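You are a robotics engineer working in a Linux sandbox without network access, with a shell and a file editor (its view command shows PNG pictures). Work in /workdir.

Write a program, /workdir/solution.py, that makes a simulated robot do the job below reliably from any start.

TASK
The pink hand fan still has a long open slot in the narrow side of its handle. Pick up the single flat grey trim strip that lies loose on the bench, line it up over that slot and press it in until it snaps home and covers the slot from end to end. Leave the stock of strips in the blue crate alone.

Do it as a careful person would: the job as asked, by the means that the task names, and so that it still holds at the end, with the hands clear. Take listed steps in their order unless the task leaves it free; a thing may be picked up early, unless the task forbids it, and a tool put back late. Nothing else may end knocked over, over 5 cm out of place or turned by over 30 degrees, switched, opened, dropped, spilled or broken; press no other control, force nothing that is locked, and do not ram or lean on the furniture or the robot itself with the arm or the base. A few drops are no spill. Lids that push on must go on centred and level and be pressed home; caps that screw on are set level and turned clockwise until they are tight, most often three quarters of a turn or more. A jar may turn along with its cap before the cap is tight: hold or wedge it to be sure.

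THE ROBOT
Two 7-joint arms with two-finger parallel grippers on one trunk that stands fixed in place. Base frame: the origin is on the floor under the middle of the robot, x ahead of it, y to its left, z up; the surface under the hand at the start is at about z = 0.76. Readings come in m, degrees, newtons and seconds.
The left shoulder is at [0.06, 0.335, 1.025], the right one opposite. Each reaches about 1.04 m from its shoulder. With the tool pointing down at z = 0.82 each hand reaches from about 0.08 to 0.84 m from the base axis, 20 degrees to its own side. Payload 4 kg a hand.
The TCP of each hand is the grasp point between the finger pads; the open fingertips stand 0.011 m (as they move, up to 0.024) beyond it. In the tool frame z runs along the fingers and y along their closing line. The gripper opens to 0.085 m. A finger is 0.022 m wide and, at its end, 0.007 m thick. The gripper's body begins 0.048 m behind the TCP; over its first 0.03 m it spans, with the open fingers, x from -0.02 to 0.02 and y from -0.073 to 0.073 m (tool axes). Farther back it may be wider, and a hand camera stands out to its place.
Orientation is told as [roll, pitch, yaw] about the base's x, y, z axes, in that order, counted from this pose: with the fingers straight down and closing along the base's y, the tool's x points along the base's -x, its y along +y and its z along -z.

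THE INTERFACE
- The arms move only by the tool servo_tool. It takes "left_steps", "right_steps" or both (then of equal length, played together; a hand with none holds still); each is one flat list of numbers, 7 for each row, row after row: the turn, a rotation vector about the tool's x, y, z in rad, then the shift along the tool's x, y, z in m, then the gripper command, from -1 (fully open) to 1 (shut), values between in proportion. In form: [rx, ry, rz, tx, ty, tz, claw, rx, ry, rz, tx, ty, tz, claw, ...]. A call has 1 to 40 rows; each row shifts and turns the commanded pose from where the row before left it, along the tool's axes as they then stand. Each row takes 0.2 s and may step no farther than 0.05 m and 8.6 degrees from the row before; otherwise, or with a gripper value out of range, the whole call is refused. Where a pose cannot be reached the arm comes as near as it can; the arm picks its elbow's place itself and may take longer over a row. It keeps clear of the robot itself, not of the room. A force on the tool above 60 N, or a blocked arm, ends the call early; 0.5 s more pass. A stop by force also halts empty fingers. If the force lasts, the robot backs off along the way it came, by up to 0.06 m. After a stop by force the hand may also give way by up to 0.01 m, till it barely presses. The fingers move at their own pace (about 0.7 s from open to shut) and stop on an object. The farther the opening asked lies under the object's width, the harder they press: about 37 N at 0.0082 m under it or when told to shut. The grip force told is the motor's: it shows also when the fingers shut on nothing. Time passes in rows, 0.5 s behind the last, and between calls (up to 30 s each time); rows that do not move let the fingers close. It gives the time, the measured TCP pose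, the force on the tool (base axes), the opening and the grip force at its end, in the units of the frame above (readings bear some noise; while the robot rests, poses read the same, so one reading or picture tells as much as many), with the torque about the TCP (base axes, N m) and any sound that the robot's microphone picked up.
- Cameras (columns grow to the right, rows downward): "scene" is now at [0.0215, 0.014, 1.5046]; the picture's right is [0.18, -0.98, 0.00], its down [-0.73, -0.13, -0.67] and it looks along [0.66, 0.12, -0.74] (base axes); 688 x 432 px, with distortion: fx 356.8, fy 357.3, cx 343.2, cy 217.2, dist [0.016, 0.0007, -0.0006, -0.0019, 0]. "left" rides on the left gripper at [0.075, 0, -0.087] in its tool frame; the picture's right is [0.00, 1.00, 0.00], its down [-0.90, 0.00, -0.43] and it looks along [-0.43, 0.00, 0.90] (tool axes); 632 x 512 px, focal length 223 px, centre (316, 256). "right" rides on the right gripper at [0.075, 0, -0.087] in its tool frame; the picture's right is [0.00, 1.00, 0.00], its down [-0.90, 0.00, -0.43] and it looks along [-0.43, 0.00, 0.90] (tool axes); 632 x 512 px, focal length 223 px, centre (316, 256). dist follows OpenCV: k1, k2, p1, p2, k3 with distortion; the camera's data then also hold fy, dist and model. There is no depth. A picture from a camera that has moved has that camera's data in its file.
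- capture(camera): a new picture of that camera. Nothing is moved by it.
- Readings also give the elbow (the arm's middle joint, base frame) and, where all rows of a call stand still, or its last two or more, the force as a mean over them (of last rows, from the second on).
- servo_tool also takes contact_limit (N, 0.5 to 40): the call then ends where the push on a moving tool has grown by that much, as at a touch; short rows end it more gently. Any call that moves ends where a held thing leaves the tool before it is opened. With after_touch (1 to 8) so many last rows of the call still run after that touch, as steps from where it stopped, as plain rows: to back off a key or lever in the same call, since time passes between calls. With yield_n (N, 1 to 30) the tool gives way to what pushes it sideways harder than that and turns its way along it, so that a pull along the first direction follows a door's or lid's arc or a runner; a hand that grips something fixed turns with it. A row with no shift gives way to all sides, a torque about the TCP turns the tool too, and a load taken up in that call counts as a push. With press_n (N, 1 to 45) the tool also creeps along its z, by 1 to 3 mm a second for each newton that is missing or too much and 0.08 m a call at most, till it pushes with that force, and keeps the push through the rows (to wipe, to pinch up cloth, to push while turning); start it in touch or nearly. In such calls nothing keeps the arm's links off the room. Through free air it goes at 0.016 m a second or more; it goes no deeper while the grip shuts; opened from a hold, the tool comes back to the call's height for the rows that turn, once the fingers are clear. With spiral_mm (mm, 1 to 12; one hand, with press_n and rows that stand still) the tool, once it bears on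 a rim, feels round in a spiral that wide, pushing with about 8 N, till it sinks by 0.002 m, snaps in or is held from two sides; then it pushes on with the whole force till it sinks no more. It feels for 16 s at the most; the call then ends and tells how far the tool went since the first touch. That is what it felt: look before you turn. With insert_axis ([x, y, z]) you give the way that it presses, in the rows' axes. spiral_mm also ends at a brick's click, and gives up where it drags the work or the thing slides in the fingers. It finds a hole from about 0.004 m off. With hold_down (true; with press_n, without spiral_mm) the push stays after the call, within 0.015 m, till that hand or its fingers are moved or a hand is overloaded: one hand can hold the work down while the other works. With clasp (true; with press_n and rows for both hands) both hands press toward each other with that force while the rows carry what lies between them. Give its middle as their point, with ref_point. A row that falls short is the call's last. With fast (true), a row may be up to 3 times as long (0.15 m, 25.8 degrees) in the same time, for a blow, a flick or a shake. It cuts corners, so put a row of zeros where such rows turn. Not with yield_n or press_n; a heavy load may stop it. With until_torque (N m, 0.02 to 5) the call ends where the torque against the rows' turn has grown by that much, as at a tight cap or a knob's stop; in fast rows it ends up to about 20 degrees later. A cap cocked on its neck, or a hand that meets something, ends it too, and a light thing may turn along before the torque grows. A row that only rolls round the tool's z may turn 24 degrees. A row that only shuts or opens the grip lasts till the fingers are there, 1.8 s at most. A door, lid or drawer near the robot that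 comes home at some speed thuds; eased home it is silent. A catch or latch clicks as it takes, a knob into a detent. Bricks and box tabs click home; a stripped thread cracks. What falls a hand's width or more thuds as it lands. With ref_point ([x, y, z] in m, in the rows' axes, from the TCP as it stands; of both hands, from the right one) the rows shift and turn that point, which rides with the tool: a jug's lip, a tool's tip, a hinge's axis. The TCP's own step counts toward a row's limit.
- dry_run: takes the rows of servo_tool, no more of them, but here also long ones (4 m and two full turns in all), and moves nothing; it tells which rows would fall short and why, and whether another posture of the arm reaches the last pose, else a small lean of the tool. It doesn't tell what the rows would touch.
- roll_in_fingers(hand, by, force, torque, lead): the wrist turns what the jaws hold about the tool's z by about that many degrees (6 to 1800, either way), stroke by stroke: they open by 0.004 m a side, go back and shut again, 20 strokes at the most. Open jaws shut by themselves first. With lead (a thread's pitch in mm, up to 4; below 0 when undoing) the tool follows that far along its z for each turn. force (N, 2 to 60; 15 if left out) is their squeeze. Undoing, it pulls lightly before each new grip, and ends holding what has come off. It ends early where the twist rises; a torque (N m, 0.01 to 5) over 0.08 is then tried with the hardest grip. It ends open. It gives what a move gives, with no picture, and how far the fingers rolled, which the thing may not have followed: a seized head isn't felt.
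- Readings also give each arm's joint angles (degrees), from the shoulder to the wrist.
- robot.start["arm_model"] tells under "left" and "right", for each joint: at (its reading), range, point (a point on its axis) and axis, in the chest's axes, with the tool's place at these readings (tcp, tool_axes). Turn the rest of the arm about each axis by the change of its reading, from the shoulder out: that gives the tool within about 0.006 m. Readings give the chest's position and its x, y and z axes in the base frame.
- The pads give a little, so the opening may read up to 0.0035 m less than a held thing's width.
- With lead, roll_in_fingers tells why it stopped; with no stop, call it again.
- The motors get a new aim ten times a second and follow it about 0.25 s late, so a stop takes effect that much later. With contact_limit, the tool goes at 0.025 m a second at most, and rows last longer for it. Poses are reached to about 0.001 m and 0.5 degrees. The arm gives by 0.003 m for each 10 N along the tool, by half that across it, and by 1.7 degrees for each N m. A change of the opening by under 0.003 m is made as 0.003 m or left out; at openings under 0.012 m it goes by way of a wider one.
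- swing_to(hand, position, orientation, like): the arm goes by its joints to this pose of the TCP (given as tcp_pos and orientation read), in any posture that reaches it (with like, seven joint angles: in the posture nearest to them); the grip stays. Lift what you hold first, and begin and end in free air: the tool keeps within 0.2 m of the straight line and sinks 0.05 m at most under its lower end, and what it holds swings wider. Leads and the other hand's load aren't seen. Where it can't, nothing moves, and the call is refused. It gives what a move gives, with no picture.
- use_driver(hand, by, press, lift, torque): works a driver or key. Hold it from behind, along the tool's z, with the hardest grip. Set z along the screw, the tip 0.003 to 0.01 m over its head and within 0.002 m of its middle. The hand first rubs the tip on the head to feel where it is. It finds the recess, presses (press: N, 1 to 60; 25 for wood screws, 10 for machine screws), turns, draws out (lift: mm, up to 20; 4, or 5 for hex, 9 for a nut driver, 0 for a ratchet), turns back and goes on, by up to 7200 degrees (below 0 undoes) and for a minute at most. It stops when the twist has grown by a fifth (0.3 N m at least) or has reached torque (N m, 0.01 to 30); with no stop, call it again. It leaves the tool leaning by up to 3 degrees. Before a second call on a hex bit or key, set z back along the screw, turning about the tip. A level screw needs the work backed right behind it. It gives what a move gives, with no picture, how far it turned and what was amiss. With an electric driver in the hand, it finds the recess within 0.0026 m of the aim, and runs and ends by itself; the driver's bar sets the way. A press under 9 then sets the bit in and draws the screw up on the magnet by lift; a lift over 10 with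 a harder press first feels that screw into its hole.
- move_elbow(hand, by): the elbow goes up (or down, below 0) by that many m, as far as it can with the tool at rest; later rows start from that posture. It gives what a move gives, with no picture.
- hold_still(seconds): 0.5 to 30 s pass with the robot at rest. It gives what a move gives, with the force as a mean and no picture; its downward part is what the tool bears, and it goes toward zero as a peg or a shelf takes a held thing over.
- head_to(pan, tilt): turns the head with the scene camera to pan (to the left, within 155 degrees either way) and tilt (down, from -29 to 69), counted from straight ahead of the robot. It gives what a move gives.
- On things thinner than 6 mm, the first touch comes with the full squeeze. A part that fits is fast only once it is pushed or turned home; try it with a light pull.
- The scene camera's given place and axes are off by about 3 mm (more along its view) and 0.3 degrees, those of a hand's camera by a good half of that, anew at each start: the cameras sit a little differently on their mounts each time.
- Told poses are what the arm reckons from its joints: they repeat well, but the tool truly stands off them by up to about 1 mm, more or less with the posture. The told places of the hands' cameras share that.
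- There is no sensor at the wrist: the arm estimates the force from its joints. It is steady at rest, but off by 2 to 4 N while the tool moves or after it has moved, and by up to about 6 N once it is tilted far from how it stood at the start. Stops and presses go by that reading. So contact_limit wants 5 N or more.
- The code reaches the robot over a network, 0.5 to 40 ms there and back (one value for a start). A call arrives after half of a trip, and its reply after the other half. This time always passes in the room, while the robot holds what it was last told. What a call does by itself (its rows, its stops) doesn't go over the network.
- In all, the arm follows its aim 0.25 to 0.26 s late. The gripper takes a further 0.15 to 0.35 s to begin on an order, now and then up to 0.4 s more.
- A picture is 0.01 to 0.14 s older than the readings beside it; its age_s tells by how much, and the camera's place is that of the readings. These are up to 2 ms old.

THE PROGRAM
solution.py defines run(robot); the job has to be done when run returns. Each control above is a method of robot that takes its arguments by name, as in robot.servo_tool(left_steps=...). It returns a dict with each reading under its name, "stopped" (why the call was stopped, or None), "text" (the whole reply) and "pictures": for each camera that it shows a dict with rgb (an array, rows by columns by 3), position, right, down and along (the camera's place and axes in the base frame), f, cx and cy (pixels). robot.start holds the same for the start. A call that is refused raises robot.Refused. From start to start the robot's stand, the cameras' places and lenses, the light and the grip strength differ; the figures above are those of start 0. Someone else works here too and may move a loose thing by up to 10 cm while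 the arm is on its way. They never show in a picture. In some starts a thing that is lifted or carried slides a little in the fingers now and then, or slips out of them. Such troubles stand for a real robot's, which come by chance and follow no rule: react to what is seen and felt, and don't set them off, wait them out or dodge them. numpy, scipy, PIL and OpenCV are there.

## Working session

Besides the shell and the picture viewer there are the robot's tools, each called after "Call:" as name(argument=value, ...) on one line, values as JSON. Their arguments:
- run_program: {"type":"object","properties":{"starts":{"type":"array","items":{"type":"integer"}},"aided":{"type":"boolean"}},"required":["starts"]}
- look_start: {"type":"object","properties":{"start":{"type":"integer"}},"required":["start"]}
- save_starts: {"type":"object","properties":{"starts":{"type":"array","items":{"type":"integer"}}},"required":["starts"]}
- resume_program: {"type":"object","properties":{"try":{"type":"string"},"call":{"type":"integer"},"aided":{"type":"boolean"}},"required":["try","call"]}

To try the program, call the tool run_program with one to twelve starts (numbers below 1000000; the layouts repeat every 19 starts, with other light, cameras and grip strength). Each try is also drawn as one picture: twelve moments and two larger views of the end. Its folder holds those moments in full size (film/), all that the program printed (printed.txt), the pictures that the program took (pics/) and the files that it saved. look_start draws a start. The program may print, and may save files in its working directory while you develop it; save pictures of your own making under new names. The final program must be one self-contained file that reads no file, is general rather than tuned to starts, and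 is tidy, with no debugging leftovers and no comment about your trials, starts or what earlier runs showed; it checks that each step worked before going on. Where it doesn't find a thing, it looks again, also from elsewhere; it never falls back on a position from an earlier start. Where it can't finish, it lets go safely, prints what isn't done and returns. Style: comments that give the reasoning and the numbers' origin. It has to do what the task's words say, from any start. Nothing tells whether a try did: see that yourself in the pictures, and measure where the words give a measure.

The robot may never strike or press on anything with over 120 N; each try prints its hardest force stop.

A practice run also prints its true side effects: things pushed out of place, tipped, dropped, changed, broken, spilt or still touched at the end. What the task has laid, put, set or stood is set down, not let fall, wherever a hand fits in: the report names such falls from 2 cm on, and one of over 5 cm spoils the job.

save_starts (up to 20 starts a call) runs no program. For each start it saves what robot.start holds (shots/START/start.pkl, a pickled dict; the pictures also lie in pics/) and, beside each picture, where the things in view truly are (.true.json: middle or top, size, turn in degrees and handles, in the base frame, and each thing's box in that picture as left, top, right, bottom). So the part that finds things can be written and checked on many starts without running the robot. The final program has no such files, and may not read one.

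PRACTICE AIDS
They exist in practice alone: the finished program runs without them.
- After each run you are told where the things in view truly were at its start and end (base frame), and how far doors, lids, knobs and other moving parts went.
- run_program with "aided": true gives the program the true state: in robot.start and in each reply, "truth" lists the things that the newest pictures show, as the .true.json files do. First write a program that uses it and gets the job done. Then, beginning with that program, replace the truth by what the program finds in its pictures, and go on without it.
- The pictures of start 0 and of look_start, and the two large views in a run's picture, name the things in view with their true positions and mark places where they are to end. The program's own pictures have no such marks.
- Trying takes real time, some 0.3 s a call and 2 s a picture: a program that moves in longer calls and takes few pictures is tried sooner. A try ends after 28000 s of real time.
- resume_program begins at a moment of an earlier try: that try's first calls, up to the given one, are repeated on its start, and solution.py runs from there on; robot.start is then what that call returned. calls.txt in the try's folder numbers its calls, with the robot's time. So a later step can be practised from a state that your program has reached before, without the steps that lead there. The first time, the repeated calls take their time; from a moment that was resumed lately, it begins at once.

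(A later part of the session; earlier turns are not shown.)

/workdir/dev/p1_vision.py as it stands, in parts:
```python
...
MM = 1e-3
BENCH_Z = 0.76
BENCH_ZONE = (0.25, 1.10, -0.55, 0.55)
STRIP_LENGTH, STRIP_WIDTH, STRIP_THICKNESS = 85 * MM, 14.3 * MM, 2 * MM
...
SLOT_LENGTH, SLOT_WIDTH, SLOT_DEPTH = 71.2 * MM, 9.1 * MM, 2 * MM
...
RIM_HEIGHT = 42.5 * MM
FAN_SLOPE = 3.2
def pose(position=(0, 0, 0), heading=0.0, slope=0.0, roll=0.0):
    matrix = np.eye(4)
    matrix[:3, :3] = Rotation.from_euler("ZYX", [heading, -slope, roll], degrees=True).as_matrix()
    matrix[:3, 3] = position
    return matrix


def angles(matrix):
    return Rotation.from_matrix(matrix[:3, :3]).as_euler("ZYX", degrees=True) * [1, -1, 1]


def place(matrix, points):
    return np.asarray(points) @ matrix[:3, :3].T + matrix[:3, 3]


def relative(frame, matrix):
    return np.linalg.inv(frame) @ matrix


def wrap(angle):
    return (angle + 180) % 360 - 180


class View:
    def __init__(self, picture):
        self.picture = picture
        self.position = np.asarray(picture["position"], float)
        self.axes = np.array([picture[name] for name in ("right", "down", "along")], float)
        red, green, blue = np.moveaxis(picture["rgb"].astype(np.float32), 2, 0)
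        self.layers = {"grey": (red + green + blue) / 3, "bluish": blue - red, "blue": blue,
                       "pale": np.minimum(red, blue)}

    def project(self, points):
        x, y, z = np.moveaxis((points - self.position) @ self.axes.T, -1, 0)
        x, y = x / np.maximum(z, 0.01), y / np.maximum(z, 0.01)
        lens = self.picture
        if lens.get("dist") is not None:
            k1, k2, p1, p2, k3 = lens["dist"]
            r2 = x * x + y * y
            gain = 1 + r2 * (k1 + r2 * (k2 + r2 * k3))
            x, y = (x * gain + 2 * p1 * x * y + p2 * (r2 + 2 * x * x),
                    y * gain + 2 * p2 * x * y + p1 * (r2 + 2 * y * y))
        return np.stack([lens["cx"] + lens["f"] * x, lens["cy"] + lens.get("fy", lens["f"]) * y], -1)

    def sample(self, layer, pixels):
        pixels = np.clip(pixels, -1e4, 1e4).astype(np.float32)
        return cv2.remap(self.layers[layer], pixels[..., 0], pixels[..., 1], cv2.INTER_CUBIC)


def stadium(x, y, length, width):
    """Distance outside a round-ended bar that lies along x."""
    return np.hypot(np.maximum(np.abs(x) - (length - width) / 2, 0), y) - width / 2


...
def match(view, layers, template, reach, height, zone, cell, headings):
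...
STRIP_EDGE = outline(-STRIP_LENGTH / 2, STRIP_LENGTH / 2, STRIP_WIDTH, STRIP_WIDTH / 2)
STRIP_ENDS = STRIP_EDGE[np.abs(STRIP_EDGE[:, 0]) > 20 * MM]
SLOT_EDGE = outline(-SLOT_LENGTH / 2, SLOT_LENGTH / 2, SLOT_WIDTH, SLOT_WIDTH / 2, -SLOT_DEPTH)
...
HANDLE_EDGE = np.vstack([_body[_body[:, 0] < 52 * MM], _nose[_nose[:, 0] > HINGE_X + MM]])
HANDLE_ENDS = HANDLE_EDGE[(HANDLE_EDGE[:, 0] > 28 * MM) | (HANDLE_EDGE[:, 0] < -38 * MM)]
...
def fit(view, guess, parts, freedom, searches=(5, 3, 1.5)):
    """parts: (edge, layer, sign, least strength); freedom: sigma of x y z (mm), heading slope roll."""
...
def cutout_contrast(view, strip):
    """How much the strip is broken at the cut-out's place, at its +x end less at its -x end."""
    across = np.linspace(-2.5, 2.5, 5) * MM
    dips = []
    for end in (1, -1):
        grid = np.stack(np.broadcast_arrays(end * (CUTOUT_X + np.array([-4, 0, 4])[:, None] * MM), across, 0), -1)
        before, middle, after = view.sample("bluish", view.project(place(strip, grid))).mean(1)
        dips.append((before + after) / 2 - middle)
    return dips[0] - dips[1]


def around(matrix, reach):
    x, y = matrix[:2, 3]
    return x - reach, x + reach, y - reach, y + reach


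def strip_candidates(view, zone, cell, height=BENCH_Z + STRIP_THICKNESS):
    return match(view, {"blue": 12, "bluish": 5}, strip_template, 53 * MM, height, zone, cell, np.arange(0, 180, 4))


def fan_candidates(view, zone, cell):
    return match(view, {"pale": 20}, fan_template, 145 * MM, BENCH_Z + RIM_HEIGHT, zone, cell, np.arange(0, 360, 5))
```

Call:
resume_program(try="008_start0", call=129)

```text
start 0: the program ran to its end; ended at 232 s after 79 calls; force stops 0; side effects: none; picture: runs/011_start0/film.png
truly, at the start (base frame, m): screwless hand fan middle [0.813, -0.079, 0.783], turned -18.0 degrees; trim strip middle [0.72, 0.05, 0.761], turned -90.0 degrees; charging cable middle [0.814, -0.17, 0.763]; red work block middle [0.85, -0.3, 0.775], turned -88.0 degrees
truly, at the end (base frame, m): screwless hand fan middle [0.818, -0.081, 0.783], turned -18.0 degrees; trim strip middle [0.808, -0.078, 0.801], turned -17.0 degrees; fan head middle [0.902, -0.109, 0.788], turned to 0.5 degrees (shut 0.0, open 80.0); charging cable middle [0.814, -0.17, 0.763]; charging plug middle [0.91, -0.172, 0.765], turned -91.0 degrees; phone middle [0.993, -0.174, 0.765], turned -91.0 degrees; red work block middle [0.85, -0.3, 0.775], turned -88.0 degrees; small screwdriver middle [0.891, -0.375, 0.764], turned -78.0 degrees; screw feeder middle [1.055, -0.341, 0.836], turned -90.0 degrees; driver bit middle [0.753, -0.511, 0.777], turned to -0.0 degrees (shut 0.0, open 360.0)
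truly, parts that move: fan head turns from 0 (shut) to 80 (open) degrees: 0.5 at the start, 0.5 to 0.5 on the way, 0.5 at the end; driver bit turns from 0 (shut) to 360 (open) degrees: -0 at the start, -0 to -0 on the way, -0 at the end
```

```bash
cd /workdir; python3 -c "
import pickle,numpy as np
np.set_printoptions(precision=2,suppress=True,linewidth=200)
D=pickle.load(open('runs/011_start0/D.pkl','rb'))
import itertools
for tag,g in itertools.groupby(D[1:],key=lambda d:d[0]):
    g=list(g); G=np.array([d[2]-d[1] for d in g])[1:]
    print(tag,'mean',G.mean(0),'sd',G.std(0),'sd of cum',np.cumsum(G-G.mean(0),0).std(0)); print('  y',G[:,1])
"
```

```text
A mean [-0.03  0.06 -0.05] sd [0.46 0.48 0.38] sd of cum [0.28 0.33 0.32]
  y [ 0.33 -0.7  -0.26  0.84  0.24 -0.27 -0.13  0.11  0.42 -0.05 -0.66  0.84]
B mean [ 0.01  0.03 -0.06] sd [0.39 0.31 0.62] sd of cum [0.24 0.2  0.4 ]
  y [-0.06  0.56 -0.62  0.19  0.2   0.39 -0.27  0.01 -0.16  0.35 -0.08 -0.12]
C mean [-0.04  0.02  0.04] sd [0.35 0.45 0.67] sd of cum [0.23 0.27 0.41]
  y [ 0.29 -0.14  0.09 -0.12 -0.3   0.92 -0.61  0.49 -0.38  0.59 -0.18 -0.45]
D mean [ 0.06 -0.07 -0.08] sd [0.3  0.5  0.48] sd of cum [0.25 0.31 0.41]
  y [ 0.01  0.27 -0.83  0.74 -0.19 -0.32 -0.25  0.31 -0.22  0.08  0.58 -1.01]
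E mean [0.04 0.05 0.11] sd [0.43 0.35 0.46] sd of cum [0.27 0.32 0.3 ]
  y [ 0.66 -0.63 -0.18  0.24 -0.07 -0.03  0.29 -0.35 -0.22  0.38  0.27  0.29]
F mean [-0.04  0.02 -0.05] sd [0.34 0.27 0.34] sd of cum [0.21 0.29 0.19]
  y [ 0.32  0.27 -0.01 -0.4   0.02 -0.54  0.18  0.12  0.31 -0.03  0.21 -0.26]
```

```bash
cd /workdir; python3 - <<'EOF'
s=open('dev/p1_vision.py').read()
a=s.index('        red, green, blue = '); b=s.index('    def project')
s=s[:a]+'''        red, green, blue = np.moveaxis(picture["rgb"].astype(np.float32), 2, 0)
        light = 255 * (picture["rgb"].astype(np.float32) / 255) ** 2.2
        self.layers = {"grey": (red + green + blue) / 3, "bluish": blue - red, "blue": blue,
                       "pale": np.minimum(red, blue), "tint": light[..., 2] - light[..., 0]}

'''+s[b:]
s=s.replace('''view.sample("bluish", view.project(place(strip, grid)))''','''view.sample("blue", view.project(place(strip, grid)))''')
s=s[:s.index('def fan_candidates(')]+'''def fan_candidates(view, zone, cell):
    return match(view, {"pale": 20}, fan_template, 145 * MM, BENCH_Z + RIM_HEIGHT, zone, cell, np.arange(0, 360, 5))


def slot_template(x, y):
    outside = stadium(x, y, SLOT_LENGTH, SLOT_WIDTH)
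    return outside > 0, outside < 6 * MM


def fit_loose_strip(view, guess, tilt=0.3):
    fits = [fit(view, guess, [(STRIP_EDGE, layer, -1, least)], [5, 5, 5, 4, tilt, 0.3])
            for layer, least in (("grey", 6), ("tint", 2))]
    return fits[0] if fits[0][1] > 0.85 else max(fits, key=lambda item: item[1])


def see_strip(view, near, reach):
    for score, guess in strip_candidates(view, around(near, reach), 1.5 * MM, near[2, 3])[:3]:
        strip, agreement = fit_loose_strip(view, guess)
        contrast = cutout_contrast(view, strip)
        DEBUG("  strip?", round(score, 2), round(agreement, 2), round(contrast), strip[:3, 3], angles(strip))
        if agreement > 0.75 and abs(contrast) > 15:
            return strip @ pose(heading=0 if contrast > 0 else 180)
    return None


def see_slot(view, near, reach):
    for score, guess in fan_candidates(view, around(near, reach), 2 * MM)[:2]:
        headings = angles(guess)[0] + np.arange(-5, 5.1, 1.25)
        _, guess = match(view, {"grey": 10}, slot_template, 43 * MM, near[2, 3] - SLOT_DEPTH,
                         around(guess, 60 * MM), MM, headings)[0]
        slot, agreement = fit(view, guess @ pose((0, 0, SLOT_DEPTH), slope=FAN_SLOPE),
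                              [(SLOT_EDGE, "grey", 1, 8)], [5, 5, 5, 4, 0.2, 0.2])
        DEBUG("  slot?", round(score, 2), round(agreement, 2), slot[:3, 3], angles(slot))
        if agreement > 0.8:
            return slot
    return None


def DEBUG(*items):
    with np.printoptions(precision=4, suppress=True, linewidth=200):
        print(*items)
'''
open('dev/p1_vision.py','w').write(s)
EOF
cat > dev/p2_arm.py <<'EOF'


HAND_IN_TOOL = np.array([[1, 0, 0, -0.011], [0, -1, 0, 0], [0, 0, -1, 0.024], [0, 0, 0, 1.0]])
TOOL_IN_HAND = np.linalg.inv(HAND_IN_TOOL)
FULL_OPENING = 85 * MM


class Unfinished(Exception):
    pass


class Arm:
    def __init__(self, job, side):
        self.job, self.side = job, side
        self.sign = 1 if side == "left" else -1
        self.opening = FULL_OPENING
        start = job.robot.start
        model = start["arm_model"][side]
        shoulder, elbow, wrist = (np.array(model["point"][joint]) for joint in (1, 3, 5))
        self.shoulder = shoulder + start["chest position"]
        self.span = np.linalg.norm(elbow - shoulder) + np.linalg.norm(wrist - elbow)
        self.hand_length = np.linalg.norm(np.array(model["tcp"]) - wrist)

    def reading(self, name):
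        return np.array(self.job.readings[f"{self.side}_{name}"], float)

    def hand(self):
        tool = np.eye(4)
        tool[:3, :3] = Rotation.from_euler("xyz", self.reading("orientation"), degrees=True).as_matrix() * [-1, 1, -1]
        tool[:3, 3] = self.reading("tcp_pos")
        return tool @ HAND_IN_TOOL

    def bearing(self, point):
        x, y = point[:2] - self.shoulder[:2]
        return np.degrees(np.arctan2(y, x))

    def spare_reach(self, hand):
        wrist = place(hand @ TOOL_IN_HAND, (0, 0, -self.hand_length))
        if abs(wrap(angles(hand)[0] - self.bearing(wrist))) > 125:
            return -1.0
        return self.span - np.linalg.norm(wrist - self.shoulder)

    def coordinates(self, hand):
        heading, lean, roll = angles(hand)
        middle = -25 * self.sign
        return np.r_[hand[:3, 3], middle + wrap(heading - middle), lean, roll]

    def rows(self, waypoints, step):
        rows, here = [], self.hand()
        for target in waypoints:
            start, end = self.coordinates(here), self.coordinates(target)
            count = int(max(np.linalg.norm(end[:3] - start[:3]) / step, np.abs(end[3:] - start[3:]).sum() / 8)) + 1
            for along in np.linspace(start, end, count + 1)[1:]:
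                there = pose(along[:3], *along[3:])
                change = relative(here @ TOOL_IN_HAND, there @ TOOL_IN_HAND)
                rows.append([*Rotation.from_matrix(change[:3, :3]).as_rotvec(), *change[:3, 3],
                             1 - 2 * self.opening / FULL_OPENING])
                here = there
        return rows

    def go(self, *waypoints, step=0.04, **limits):
        rows = self.rows(waypoints, step)
        for first in range(0, len(rows), 40):
            steps = [float(value) for row in rows[first:first + 40] for value in row]
            self.job.note(self.job.robot.servo_tool(**{f"{self.side}_steps": steps}, **limits))
            if self.job.readings["stopped"]:
                DEBUG("  stopped:", self.job.readings["stopped"][:90])
                return False
        return True

    def shifted(self, shift):
        return pose(shift) @ self.hand()

    def fingers(self, opening):
        self.opening = opening
        self.go(self.hand())

    def look(self):
        return View(self.job.robot.capture(camera=self.side)["pictures"][self.side])

    def touch_down(self, depth):
        floor = self.hand()[2, 3] - depth
        for _ in range(5):
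            before = self.hand()[2, 3]
            if self.go(self.shifted((0, 0, floor - before)), step=MM, contact_limit=5):
                return False
            DEBUG("  touch", self.hand()[:3, 3], self.reading("wrist_force"))
            if before - self.hand()[2, 3] < 0.6 * MM:
                return True
        return False

    def land(self, target, tolerance):
        """Re-land until the told pose is within tolerance (x, y, z in the target's axes)."""
        gain = 1.0
        for attempt in range(12):
            miss = relative(target, self.hand())
            if (np.abs(miss[:3, 3]) < tolerance).all() and abs(angles(miss)[0]) < 0.2:
                break
            aim = self.hand() @ pose(-gain * miss[:3, 3], *(-gain * angles(miss)))
            self.go(pose(aim[:3, :3] @ np.array([-2, 2.5, 0]) * MM + [0, 0, 2 * MM]) @ aim, aim)
            gain = 0.5
        DEBUG("  landed", attempt, relative(target, self.hand())[:3, 3] * 1e3)
EOF
cat > dev/p3_job.py <<'EOF'


GRIP_OPENING = 8.5 * MM
TEST_OFFSET = np.zeros(3)


class Job:
    def __init__(self, robot):
        self.robot, self.readings = robot, robot.start
        self.arms = [Arm(self, side) for side in ("left", "right")]
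        self.snapped = False

    def note(self, reply):
        self.readings = reply
        if reply.get("heard"):
            DEBUG("  heard", reply["heard"], reply["t"])
        self.snapped |= "snap" in str(reply.get("heard", ""))

    def park(self, arm):
        arm.go(arm.shifted((0, 0, max(0, 0.9 - arm.hand()[2, 3]))), pose((0.40, 0.42 * arm.sign, 1.03), -100 * arm.sign))

    def survey(self):
        for arm in self.arms:
            self.park(arm)
        self.note(self.robot.head_to(pan=0, tilt=45))
        view = View(self.robot.capture(camera="scene")["pictures"]["scene"])
        fans, strips = fan_candidates(view, BENCH_ZONE, 3 * MM), strip_candidates(view, BENCH_ZONE, 3 * MM)
        DEBUG("survey", [(round(s, 2), p[:2, 3]) for s, p in fans[:2] + strips[:2]])
        self.slot, self.strip = fans[0][1] @ pose(slope=FAN_SLOPE), strips[0][1]

    def peer_at(self, arm, thing):
        heading = arm.bearing(thing[:3, 3])
        for lean in (32, 40, 48, 56):
            hand = pose((*thing[:2, 3], BENCH_Z + 0.10), heading) @ pose((-0.06, 0, 0), slope=lean)
            if arm.spare_reach(hand) > 0.015:
                break
        arm.opening = FULL_OPENING
        arm.go(hand)
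        return arm.look()

    def plan(self):
        options = []
        for arm in self.arms:
            for turn in (0, 180):
                for lean in range(14, 52, 3):
                    hold = pose((0, 0, -STRIP_THICKNESS), turn, lean)
                    spare = min(arm.spare_reach(pose((0, 0, lift)) @ thing @ hold)
                                for thing in (self.strip, self.slot) for lift in (0, 0.06))
                    if spare > 0.012:
                        options.append((abs(lean - 32) + turn / 20 + 500 * max(0, 0.03 - spare), arm, hold))
        if not options:
            raise Unfinished("out of reach")
        _, arm, hold = min(options, key=lambda option: option[0])
        DEBUG("plan", arm.side, angles(hold))
        return arm, hold

    def pick(self, arm, hold):
        arm.opening = FULL_OPENING
        arm.go(pose((0, 0, 0.07)) @ self.strip @ hold)
        strip = see_strip(arm.look(), self.strip, 0.17)
        if strip is None:
            return None
        moved = np.linalg.norm((strip - self.strip)[:2, 3]) > 0.01
        self.strip = strip
        if moved:
            return None
        arm.opening = 28 * MM
        arm.go(pose((0, 0, 14 * MM)) @ strip @ hold, step=0.02)
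        strip, agreement = fit_loose_strip(arm.look(), strip)
        DEBUG("  close", agreement, strip[:3, 3], angles(strip))
        if agreement < 0.7:
            return None
        arm.opening = 23 * MM
        arm.go(pose((0, 0, 12 * MM)) @ strip @ hold)
        if not arm.touch_down(25 * MM):
            return None
        strip, agreement = fit_loose_strip(arm.look(), strip)
        DEBUG("  down", agreement, relative(arm.hand(), strip)[:3, 3] * 1e3)
        grip = relative(arm.hand(), strip)
        arm.go(arm.shifted((0, 0, 0.5 * MM)))
        arm.fingers(GRIP_OPENING)
        arm.go(arm.shifted((0, 0, 10 * MM)), step=4 * MM)
        DEBUG("  width", arm.reading("grip_width"), arm.reading("grasp_force"))
        return self.held_strip(arm, arm.look(), grip)

    def held_strip(self, arm, view, grip):
        if arm.reading("grip_width") < 11 * MM:
            return None
        strip, agreement = fit(view, arm.hand() @ grip, [(STRIP_ENDS, "grey", -1, 6)], [8, 3, 3, 1, 1, 0.2],
                               (9, 5, 3, 1.5))
        DEBUG("  held", round(agreement, 2), fit.last.round(2))
        return relative(arm.hand(), strip) if agreement > 0.7 else None

    def seat(self, arm, grip):
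        def hand_for(x, y, z):
            return self.slot @ pose((x, y, z + STRIP_THICKNESS)) @ np.linalg.inv(grip)

        back = -0.05 * np.sign(grip[0, 0])
        side = 0.055 * np.sign(relative(self.slot, arm.hand())[1, 3])
        stage = hand_for(back, side, 25 * MM)
        arm.go(arm.shifted((0, 0, stage[2, 3] - arm.hand()[2, 3])), stage, step=0.02)
        view = arm.look()
        self.slot = see_slot(view, self.slot, 0.25)
        grip = self.held_strip(arm, view, grip)
        if grip is None or self.slot is None:
            raise Unfinished("lost")
        arm.go(hand_for(0, 0, 25 * MM), hand_for(0, 0, 6 * MM), step=0.02)
        for attempt in range(8):
            view = arm.look()
            self.slot, agreement = fit(view, self.slot, [(HANDLE_ENDS, "grey", -1, 8)], [3, 3, 1, 2, 0.1, 0.1])
            DEBUG("  handle", round(agreement, 2), fit.last.round(2))
            strip, agreement = fit(view, arm.hand() @ grip, [(STRIP_ENDS, "tint", -1, 2)], [3, 3, 3, 1, 0.1, 0.1])
            DEBUG("  strip ", round(agreement, 2), fit.last.round(2))
            miss = relative(hand_for(*TEST_OFFSET[:2], MM) @ grip, arm.hand() @ grip)
            DEBUG("  miss", (miss[:3, 3] * 1e3).round(2), angles(miss).round(2))
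            if (np.abs(miss[:3, 3]) < np.array([0.3, 0.2, 0.7]) * MM).all() and abs(angles(miss)[0]) < 0.25:
                break
            arm.land(hand_for(*TEST_OFFSET[:2], MM), np.array([0.3, 0.15, 0.5]) * MM)
        arm.fingers(20 * MM)
        arm.go(arm.shifted((0, 0, 12 * MM)), step=4 * MM)

    def inspect(self, arm):
        arm.fingers(60 * MM)
        view = arm.look()
        self.slot, agreement = fit(view, self.slot, [(HANDLE_EDGE, "grey", -1, 8)], [3, 3, 1, 2, 0.1, 0.1])
        strip, agreement2 = fit(view, self.slot @ pose((0, 0, MM)), [(STRIP_EDGE, "tint", -1, 2)], [3, 3, 1, 2, 0.1, 0.1])
        miss = relative(self.slot, strip)
        DEBUG("inspect", round(agreement, 2), round(agreement2, 2), (miss[:3, 3] * 1e3).round(2), angles(miss).round(2))

    def press(self, arm, hold):
        arm.opening = 0
        arm.go(self.slot @ pose((0, 0, 12 * MM)) @ hold)
        arm.fingers(0)
        free = arm.reading("wrist_force")
        arm.touch_down(20 * MM)
        wound = np.zeros(3)
        for _ in range(12):
            force = arm.reading("wrist_force") - free
            DEBUG("  press", force, arm.hand()[:3, 3])
            if self.snapped or force[2] > 33:
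                break
            shift = np.r_[0.2 * force[:2], -4] * MM
            arm.go(arm.shifted(shift), step=MM)
            wound += shift
        arm.go(arm.shifted(-wound), arm.shifted([0, 0, 15 * MM] - wound), step=4 * MM)

    def work(self):
        self.survey()
        for attempt in range(4):
            self.strip = see_strip(self.peer_at(self.arms[0], self.strip), self.strip, 0.2)
            arm, hold = self.plan()
            grip = self.pick(arm, hold)
            if grip is not None:
                break
        self.seat(arm, grip)
        self.inspect(arm)
        self.press(arm, hold)
        self.inspect(arm)
        self.park(arm)
        print("snapped", self.snapped)


def run(robot):
    Job(robot).work()
EOF
cat dev/p1_vision.py dev/p2_arm.py dev/p3_job.py > solution.py; python3 -c "import solution"
```

```text
(no output)
```

Call:
run_program(starts=[1])

```text
start 1: the program ran to its end; ended at 85 s after 70 calls; force stops 0; side effects: none; picture: runs/012_start1/film.png
truly, at the start (base frame, m): screwless hand fan middle [0.713, -0.079, 0.783], turned -18.0 degrees; charging cable middle [0.714, -0.17, 0.763]; trim strip middle [0.62, 0.05, 0.761], turned -90.0 degrees; red work block middle [0.75, -0.3, 0.775], turned -88.0 degrees; small screwdriver middle [0.791, -0.375, 0.764], turned -78.0 degrees; fan head middle [0.797, -0.106, 0.788], turned to 0.0 degrees (shut 0.0, open 80.0); driver bit middle [0.653, -0.511, 0.777], turned to -0.0 degrees (shut 0.0, open 360.0); charging plug middle [0.81, -0.171, 0.765], turned -91.0 degrees
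truly, at the end (base frame, m): screwless hand fan middle [0.713, -0.078, 0.783], turned -18.0 degrees; driver bit middle [0.653, -0.511, 0.777], turned to -0.0 degrees (shut 0.0, open 360.0); small screw middle [0.658, -0.357, 0.761], turned 30.0 degrees
truly, parts that move: fan head turns from 0 (shut) to 80 (open) degrees: 0 at the start, 0 to 1.1 on the way, 1 at the end; driver bit turns from 0 (shut) to 360 (open) degrees: -0 at the start, -0 to -0 on the way, -0 at the end; fan button slides from 0 (shut) to 1 (open) mm: -0 at the start, -0 to -0 on the way, -0 at the end
7613] [90.1334 -0.0229 -0.0178]
plan left [ 0. 32.  0.]
  strip? 0.92 1.0 -147 [0.6197 0.048  0.7623] [90.2277 -0.0093 -0.001 ]
  close 1.0 [0.6201 0.0485 0.762 ] [-89.8826   0.0435  -0.0163]
  stopped: stopped in row 17 (left hand): the force on the tool changed by as much as was asked; the 
  touch [0.6202 0.0485 0.7607] [0.3 0.6 0.6]
  stopped: stopped in row 5 (left hand): the force on the tool changed by as much as was asked; the c
  touch [0.6201 0.0486 0.7607] [0.  0.9 0.3]
  down 0.9621212121212122 [ 0.8012 -0.1753  1.0021]
  width 0.0145 29.7
  held 1.0 [ 0.55 -1.06 -0.17  0.02 -1.16 -0.    0.23]
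  slot? 0.79 0.97 [ 0.7038 -0.0757  0.8025] [-17.969    3.2036  -0.043 ]
  held 0.95 [-0.84  0.4   0.09 -0.01 -0.76 -0.01  0.13]
  handle 0.94 [ 0.63 -0.26 -0.45  0.22  0.   -0.   -0.15]
  strip  0.86 [ 0.36  0.05 -1.51  0.09 -0.01 -0.    0.01]
  miss [-0.68 -0.36  5.56] [-0.22  0.23 -0.05]
  landed 11 [ 0.2107  0.1445 -0.4534]
  handle 0.98 [ 0.12  0.12 -0.41  1.59  0.01  0.   -0.07]
  strip  0.81 [-0.05  0.09 -0.57  0.21 -0.03 -0.   -0.2 ]
  miss [0.31 0.02 0.15] [-1.8  -0.28  0.11]
  landed 4 [0.1907 0.0865 0.2484]
  handle 0.98 [-0.11  0.3   0.04 -1.31  0.   -0.   -0.06]
  strip  0.99 [-0.09 -0.02 -0.82  0.09 -0.01  0.   -0.11]
  miss [ 0.13 -0.21  0.27] [1.4  0.12 0.05]
  landed 8 [ 0.022  -0.0208  0.1528]
  handle 0.98 [-0.47  0.02 -0.03 -0.34  0.   -0.   -0.1 ]
  strip  0.78 [-0.23  0.09 -0.56 -0.09 -0.02  0.   -0.27]
  miss [ 0.41 -0.04  0.17] [ 0.44 -0.28 -0.02]
  landed 2 [-0.1452  0.1495  0.178 ]
  handle 0.98 [ 0.07 -0.01  0.28  0.02  0.01 -0.   -0.07]
  strip  0.81 [-0.06  0.11 -0.32 -0.01 -0.02 -0.   -0.24]
  miss [-0.29  0.16 -0.22] [-0.11  0.31  0.19]
inspect 0.96 0.76 [-0.4  -0.28  0.22] [-0.13 -0.01  0.  ]
  stopped: stopped in row 15 (left hand): the force on the tool changed by as much as was asked; the 
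  touch [ 0.7045 -0.0769  0.804 ] [1.2 0.3 2.9]
  stopped: stopped in row 6 (left hand): the force on the tool changed by as much as was asked; the c
  touch [ 0.7044 -0.0761  0.8043] [0.8 0.7 2.7]
  press [-1.1  0.8  1.5] [ 0.7044 -0.0761  0.8043]
  press [-1.4  1.4  5.6] [ 0.7046 -0.0765  0.8042]
  press [-2.3  1.6  9.4] [ 0.7048 -0.0767  0.804 ]
  press [-3.   2.5 13.5] [ 0.7048 -0.0771  0.8036]
  press [-4.6  2.5 17.8] [ 0.7049 -0.0771  0.8034]
  press [-4.7  3.  20.5] [ 0.705  -0.0771  0.8033]
  heard snap 76.9
  press [-4.4  3.  23.1] [ 0.7046 -0.0767  0.8025]
inspect 0.98 0.9 [-0.23 -0.02  0.09] [-0.26 -0.01  0.  ]
snapped True
```

```bash
cd /workdir && ls . dev runs && cat dev/p1_vision.py
```

```text
.:
dev
pics
runs
shots
solution.py
start0

dev:
base.py
calib.py
outline.py
p1_vision.py
p2_arm.py
p3_job.py
rect.py
t_col.py
t_gamma.py
t_hand.py
t_scene.py
vis0.py

runs:
002_start1
003_start0
004_start0
005_start0
006_start0
007_start0
008_start0
009_start0
010_start0
011_start0
012_start1
"""Snap the loose trim strip into the slot of the hand fan.

Lengths are in metres and angles in degrees. A pose is a 4 x 4 matrix in the base frame.
"""
import cv2
import numpy as np
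from scipy.ndimage import gaussian_filter1d
from scipy.optimize import least_squares
from scipy.spatial.transform import Rotation

MM = 1e-3
BENCH_Z = 0.76
BENCH_ZONE = (0.25, 1.10, -0.55, 0.55)

STRIP_LENGTH, STRIP_WIDTH, STRIP_THICKNESS = 85 * MM, 14.3 * MM, 2 * MM
CUTOUT_X = 32.2 * MM
SLOT_LENGTH, SLOT_WIDTH, SLOT_DEPTH = 71.2 * MM, 9.1 * MM, 2 * MM
HANDLE_WIDTH, BUTT_X, BUTT_RADIUS = 23.9 * MM, -45.7 * MM, 10.5 * MM
HINGE_X, HINGE_RADIUS = 58.2 * MM, 10.7 * MM
HEAD_X, HEAD_WIDTH = (71 * MM, 127 * MM), 58 * MM
RIM_HEIGHT = 42.5 * MM
FAN_SLOPE = 3.2


def pose(position=(0, 0, 0), heading=0.0, slope=0.0, roll=0.0):
    matrix = np.eye(4)
    matrix[:3, :3] = Rotation.from_euler("ZYX", [heading, -slope, roll], degrees=True).as_matrix()
    matrix[:3, 3] = position
    return matrix


def angles(matrix):
    return Rotation.from_matrix(matrix[:3, :3]).as_euler("ZYX", degrees=True) * [1, -1, 1]


def place(matrix, points):
    return np.asarray(points) @ matrix[:3, :3].T + matrix[:3, 3]


def relative(frame, matrix):
    return np.linalg.inv(frame) @ matrix


def wrap(angle):
    return (angle + 180) % 360 - 180


class View:
    def __init__(self, picture):
        self.picture = picture
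        self.position = np.asarray(picture["position"], float)
        self.axes = np.array([picture[name] for name in ("right", "down", "along")], float)
        red, green, blue = np.moveaxis(picture["rgb"].astype(np.float32), 2, 0)
        light = 255 * (picture["rgb"].astype(np.float32) / 255) ** 2.2
        self.layers = {"grey": (red + green + blue) / 3, "bluish": blue - red, "blue": blue,
                       "pale": np.minimum(red, blue), "tint": light[..., 2] - light[..., 0]}

    def project(self, points):
        x, y, z = np.moveaxis((points - self.position) @ self.axes.T, -1, 0)
        x, y = x / np.maximum(z, 0.01), y / np.maximum(z, 0.01)
        lens = self.picture
        if lens.get("dist") is not None:
            k1, k2, p1, p2, k3 = lens["dist"]
            r2 = x * x + y * y
            gain = 1 + r2 * (k1 + r2 * (k2 + r2 * k3))
            x, y = (x * gain + 2 * p1 * x * y + p2 * (r2 + 2 * x * x),
                    y * gain + 2 * p2 * x * y + p1 * (r2 + 2 * y * y))
        return np.stack([lens["cx"] + lens["f"] * x, lens["cy"] + lens.get("fy", lens["f"]) * y], -1)

    def sample(self, layer, pixels):
        pixels = np.clip(pixels, -1e4, 1e4).astype(np.float32)
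        return cv2.remap(self.layers[layer], pixels[..., 0], pixels[..., 1], cv2.INTER_CUBIC)


def stadium(x, y, length, width):
    """Distance outside a round-ended bar that lies along x."""
    return np.hypot(np.maximum(np.abs(x) - (length - width) / 2, 0), y) - width / 2


def strip_template(x, y):
    outside = stadium(x, y, STRIP_LENGTH, STRIP_WIDTH)
    return outside < 0, outside < 9 * MM


def fan_template(x, y):
    nose = HINGE_X + HINGE_RADIUS
    handle = stadium(x - (nose + BUTT_X) / 2, y, nose - BUTT_X, HANDLE_WIDTH)
    head = np.maximum(np.maximum(HEAD_X[0] - x, x - HEAD_X[1]), np.abs(y) - HEAD_WIDTH / 2)
    outside = np.minimum(handle, head)
    return (outside < 0) - 0.5 * (stadium(x, y, SLOT_LENGTH, SLOT_WIDTH) < 0), outside < 14 * MM


def match(view, layers, template, reach, height, zone, cell, headings):
    xs, ys = np.arange(zone[0], zone[1], cell), np.arange(zone[2], zone[3], cell)
    grid = np.stack(np.broadcast_arrays(xs[None, :], ys[:, None], height), -1)
    pixels = view.project(grid)
    plans = [(view.sample(layer, pixels), floor) for layer, floor in layers.items()]
    half = int(reach / cell)
    u, v = np.meshgrid(*2 * [(np.arange(3 * (2 * half + 1)) - 3 * half - 1) * cell / 3])
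    best, best_heading = np.full(grid.shape[:2], -1.0, np.float32), np.zeros(grid.shape[:2])
    for heading in headings:
        c, s = np.cos(np.radians(heading)), np.sin(np.radians(heading))
        shade, weight = (cv2.resize(part.astype(np.float32), (2 * half + 1,) * 2, interpolation=cv2.INTER_AREA)
                         for part in template(c * u + s * v, c * v - s * u))
        weight /= weight.sum()
        shade -= (weight * shade).sum()
        shade /= np.sqrt((weight * shade ** 2).sum())
        score = 0
        for plan, floor in plans:
            variance = cv2.filter2D(plan ** 2, -1, weight) - cv2.filter2D(plan, -1, weight) ** 2
            score += cv2.filter2D(plan, -1, weight * shade) / np.sqrt(np.abs(variance) + floor ** 2) / len(plans)
        best_heading[score > best] = heading
        best = np.maximum(best, score)
    peaks = np.argwhere(best == cv2.dilate(best, np.ones((int(0.05 / cell) | 1,) * 2)))
    peaks = sorted(map(tuple, peaks), key=lambda peak: -best[peak])[:4]
    return [(float(best[peak]), pose(grid[peak], best_heading[peak])) for peak in peaks]


def outline(x0, x1, width, radius, z=0.0):
    """Points and anticlockwise tangents, side by side, of a rectangle with rounded corners."""
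    rows = [(x, side * width / 2, z, -side, 0, 0)
            for x in np.arange(x0 + radius, x1 - radius, 1.5 * MM) for side in (1, -1)]
    for turn in np.radians(np.arange(5, 360, 10)):
        c, s = np.cos(turn), np.sin(turn)
        rows.append(((x1 - radius if c > 0 else x0 + radius) + radius * c,
                     np.sign(s) * (width / 2 - radius) + radius * s, z, -s, c, 0))
    return np.array(rows)


STRIP_EDGE = outline(-STRIP_LENGTH / 2, STRIP_LENGTH / 2, STRIP_WIDTH, STRIP_WIDTH / 2)
STRIP_ENDS = STRIP_EDGE[np.abs(STRIP_EDGE[:, 0]) > 20 * MM]
SLOT_EDGE = outline(-SLOT_LENGTH / 2, SLOT_LENGTH / 2, SLOT_WIDTH, SLOT_WIDTH / 2, -SLOT_DEPTH)
_body = outline(BUTT_X, 0.1, HANDLE_WIDTH, BUTT_RADIUS)
_nose = outline(0, HINGE_X + HINGE_RADIUS, 2 * HINGE_RADIUS, HINGE_RADIUS)
HANDLE_EDGE = np.vstack([_body[_body[:, 0] < 52 * MM], _nose[_nose[:, 0] > HINGE_X + MM]])
HANDLE_ENDS = HANDLE_EDGE[(HANDLE_EDGE[:, 0] > 28 * MM) | (HANDLE_EDGE[:, 0] < -38 * MM)]


def find_edges(view, frame, edge, layer, sign, search):
    pixels = view.project(place(frame, edge[:, :3]))
    tangent = view.project(place(frame, edge[:, :3] + 0.1 * MM * edge[:, 3:])) - pixels
    tangent /= np.linalg.norm(tangent, axis=1, keepdims=True)
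    normal = tangent[:, ::-1] * [-1, 1]
    steps = np.arange(-search - 2, search + 2.01, 0.25)
    line = pixels[:, None] + normal[:, None] * steps[:, None]
    profile = np.mean([view.sample(layer, line + side * tangent[:, None]) for side in (-0.7, 0, 0.7)], 0)
    rise = 4 * sign * gaussian_filter1d(profile, 2.0, axis=1, order=1)
    top = np.argmax(rise[:, 8:-8], 1) + 8
    before, peak, after = (rise[np.arange(len(top)), top + k] for k in (-1, 0, 1))
    offset = steps[top] + 0.125 * np.clip((before - after) / np.minimum(before - 2 * peak + after, -1e-6), -2, 2)
    return pixels + normal * offset[:, None], normal, peak


def fit(view, guess, parts, freedom, searches=(5, 3, 1.5)):
    """parts: (edge, layer, sign, least strength); freedom: sigma of x y z (mm), heading slope roll."""
    spread = np.r_[freedom, [0.4] * len(parts)]
    values = np.zeros(len(spread))

    def frame_at(values):
        return guess @ pose(values[:3] * MM, *values[3:6])

    def misses(values):
        frame = frame_at(values)
        return np.concatenate([((view.project(place(frame, part[0][:, :3])) - pixels) * normal).sum(1) + bloom
                               for part, (pixels, normal, _), bloom in zip(parts, found, values[6:])])

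    def cost(values):
        miss = misses(values)[clear] / 0.3
        return np.r_[np.sign(miss) * np.sqrt(np.log1p((miss / softness) ** 2)) * softness, values / spread]

    for search in searches:
        found = [find_edges(view, frame_at(values), *part[:3], search) for part in parts]
        clear = np.concatenate([peak > part[3] for part, (_, _, peak) in zip(parts, found)])
        softness = search / 1.5
        values = least_squares(cost, values, x_scale=np.minimum(spread, 1), max_nfev=30).x
    fit.last = values
    return frame_at(values), float(np.mean(clear & (np.abs(misses(values)) < 0.6)))


def cutout_contrast(view, strip):
    """How much the strip is broken at the cut-out's place, at its +x end less at its -x end."""
    across = np.linspace(-2.5, 2.5, 5) * MM
    dips = []
    for end in (1, -1):
        grid = np.stack(np.broadcast_arrays(end * (CUTOUT_X + np.array([-4, 0, 4])[:, None] * MM), across, 0), -1)
        before, middle, after = view.sample("blue", view.project(place(strip, grid))).mean(1)
        dips.append((before + after) / 2 - middle)
    return dips[0] - dips[1]


def around(matrix, reach):
    x, y = matrix[:2, 3]
    return x - reach, x + reach, y - reach, y + reach


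def strip_candidates(view, zone, cell, height=BENCH_Z + STRIP_THICKNESS):
    return match(view, {"blue": 12, "bluish": 5}, strip_template, 53 * MM, height, zone, cell, np.arange(0, 180, 4))


def fan_candidates(view, zone, cell):
    return match(view, {"pale": 20}, fan_template, 145 * MM, BENCH_Z + RIM_HEIGHT, zone, cell, np.arange(0, 360, 5))


def slot_template(x, y):
    outside = stadium(x, y, SLOT_LENGTH, SLOT_WIDTH)
    return outside > 0, outside < 6 * MM


def fit_loose_strip(view, guess, tilt=0.3):
    fits = [fit(view, guess, [(STRIP_EDGE, layer, -1, least)], [5, 5, 5, 4, tilt, 0.3])
            for layer, least in (("grey", 6), ("tint", 2))]
    return fits[0] if fits[0][1] > 0.85 else max(fits, key=lambda item: item[1])


def see_strip(view, near, reach):
    for score, guess in strip_candidates(view, around(near, reach), 1.5 * MM, near[2, 3])[:3]:
        strip, agreement = fit_loose_strip(view, guess)
        contrast = cutout_contrast(view, strip)
        DEBUG("  strip?", round(score, 2), round(agreement, 2), round(contrast), strip[:3, 3], angles(strip))
        if agreement > 0.75 and abs(contrast) > 15:
            return strip @ pose(heading=0 if contrast > 0 else 180)
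    return None


def see_slot(view, near, reach):
    for score, guess in fan_candidates(view, around(near, reach), 2 * MM)[:2]:
        headings = angles(guess)[0] + np.arange(-5, 5.1, 1.25)
        _, guess = match(view, {"grey": 10}, slot_template, 43 * MM, near[2, 3] - SLOT_DEPTH,
                         around(guess, 60 * MM), MM, headings)[0]
        slot, agreement = fit(view, guess @ pose((0, 0, SLOT_DEPTH), slope=FAN_SLOPE),
                              [(SLOT_EDGE, "grey", 1, 8)], [5, 5, 5, 4, 0.2, 0.2])
        DEBUG("  slot?", round(score, 2), round(agreement, 2), slot[:3, 3], angles(slot))
        if agreement > 0.8:
            return slot
    return None


def DEBUG(*items):
    with np.printoptions(precision=4, suppress=True, linewidth=200):
        print(*items)
```

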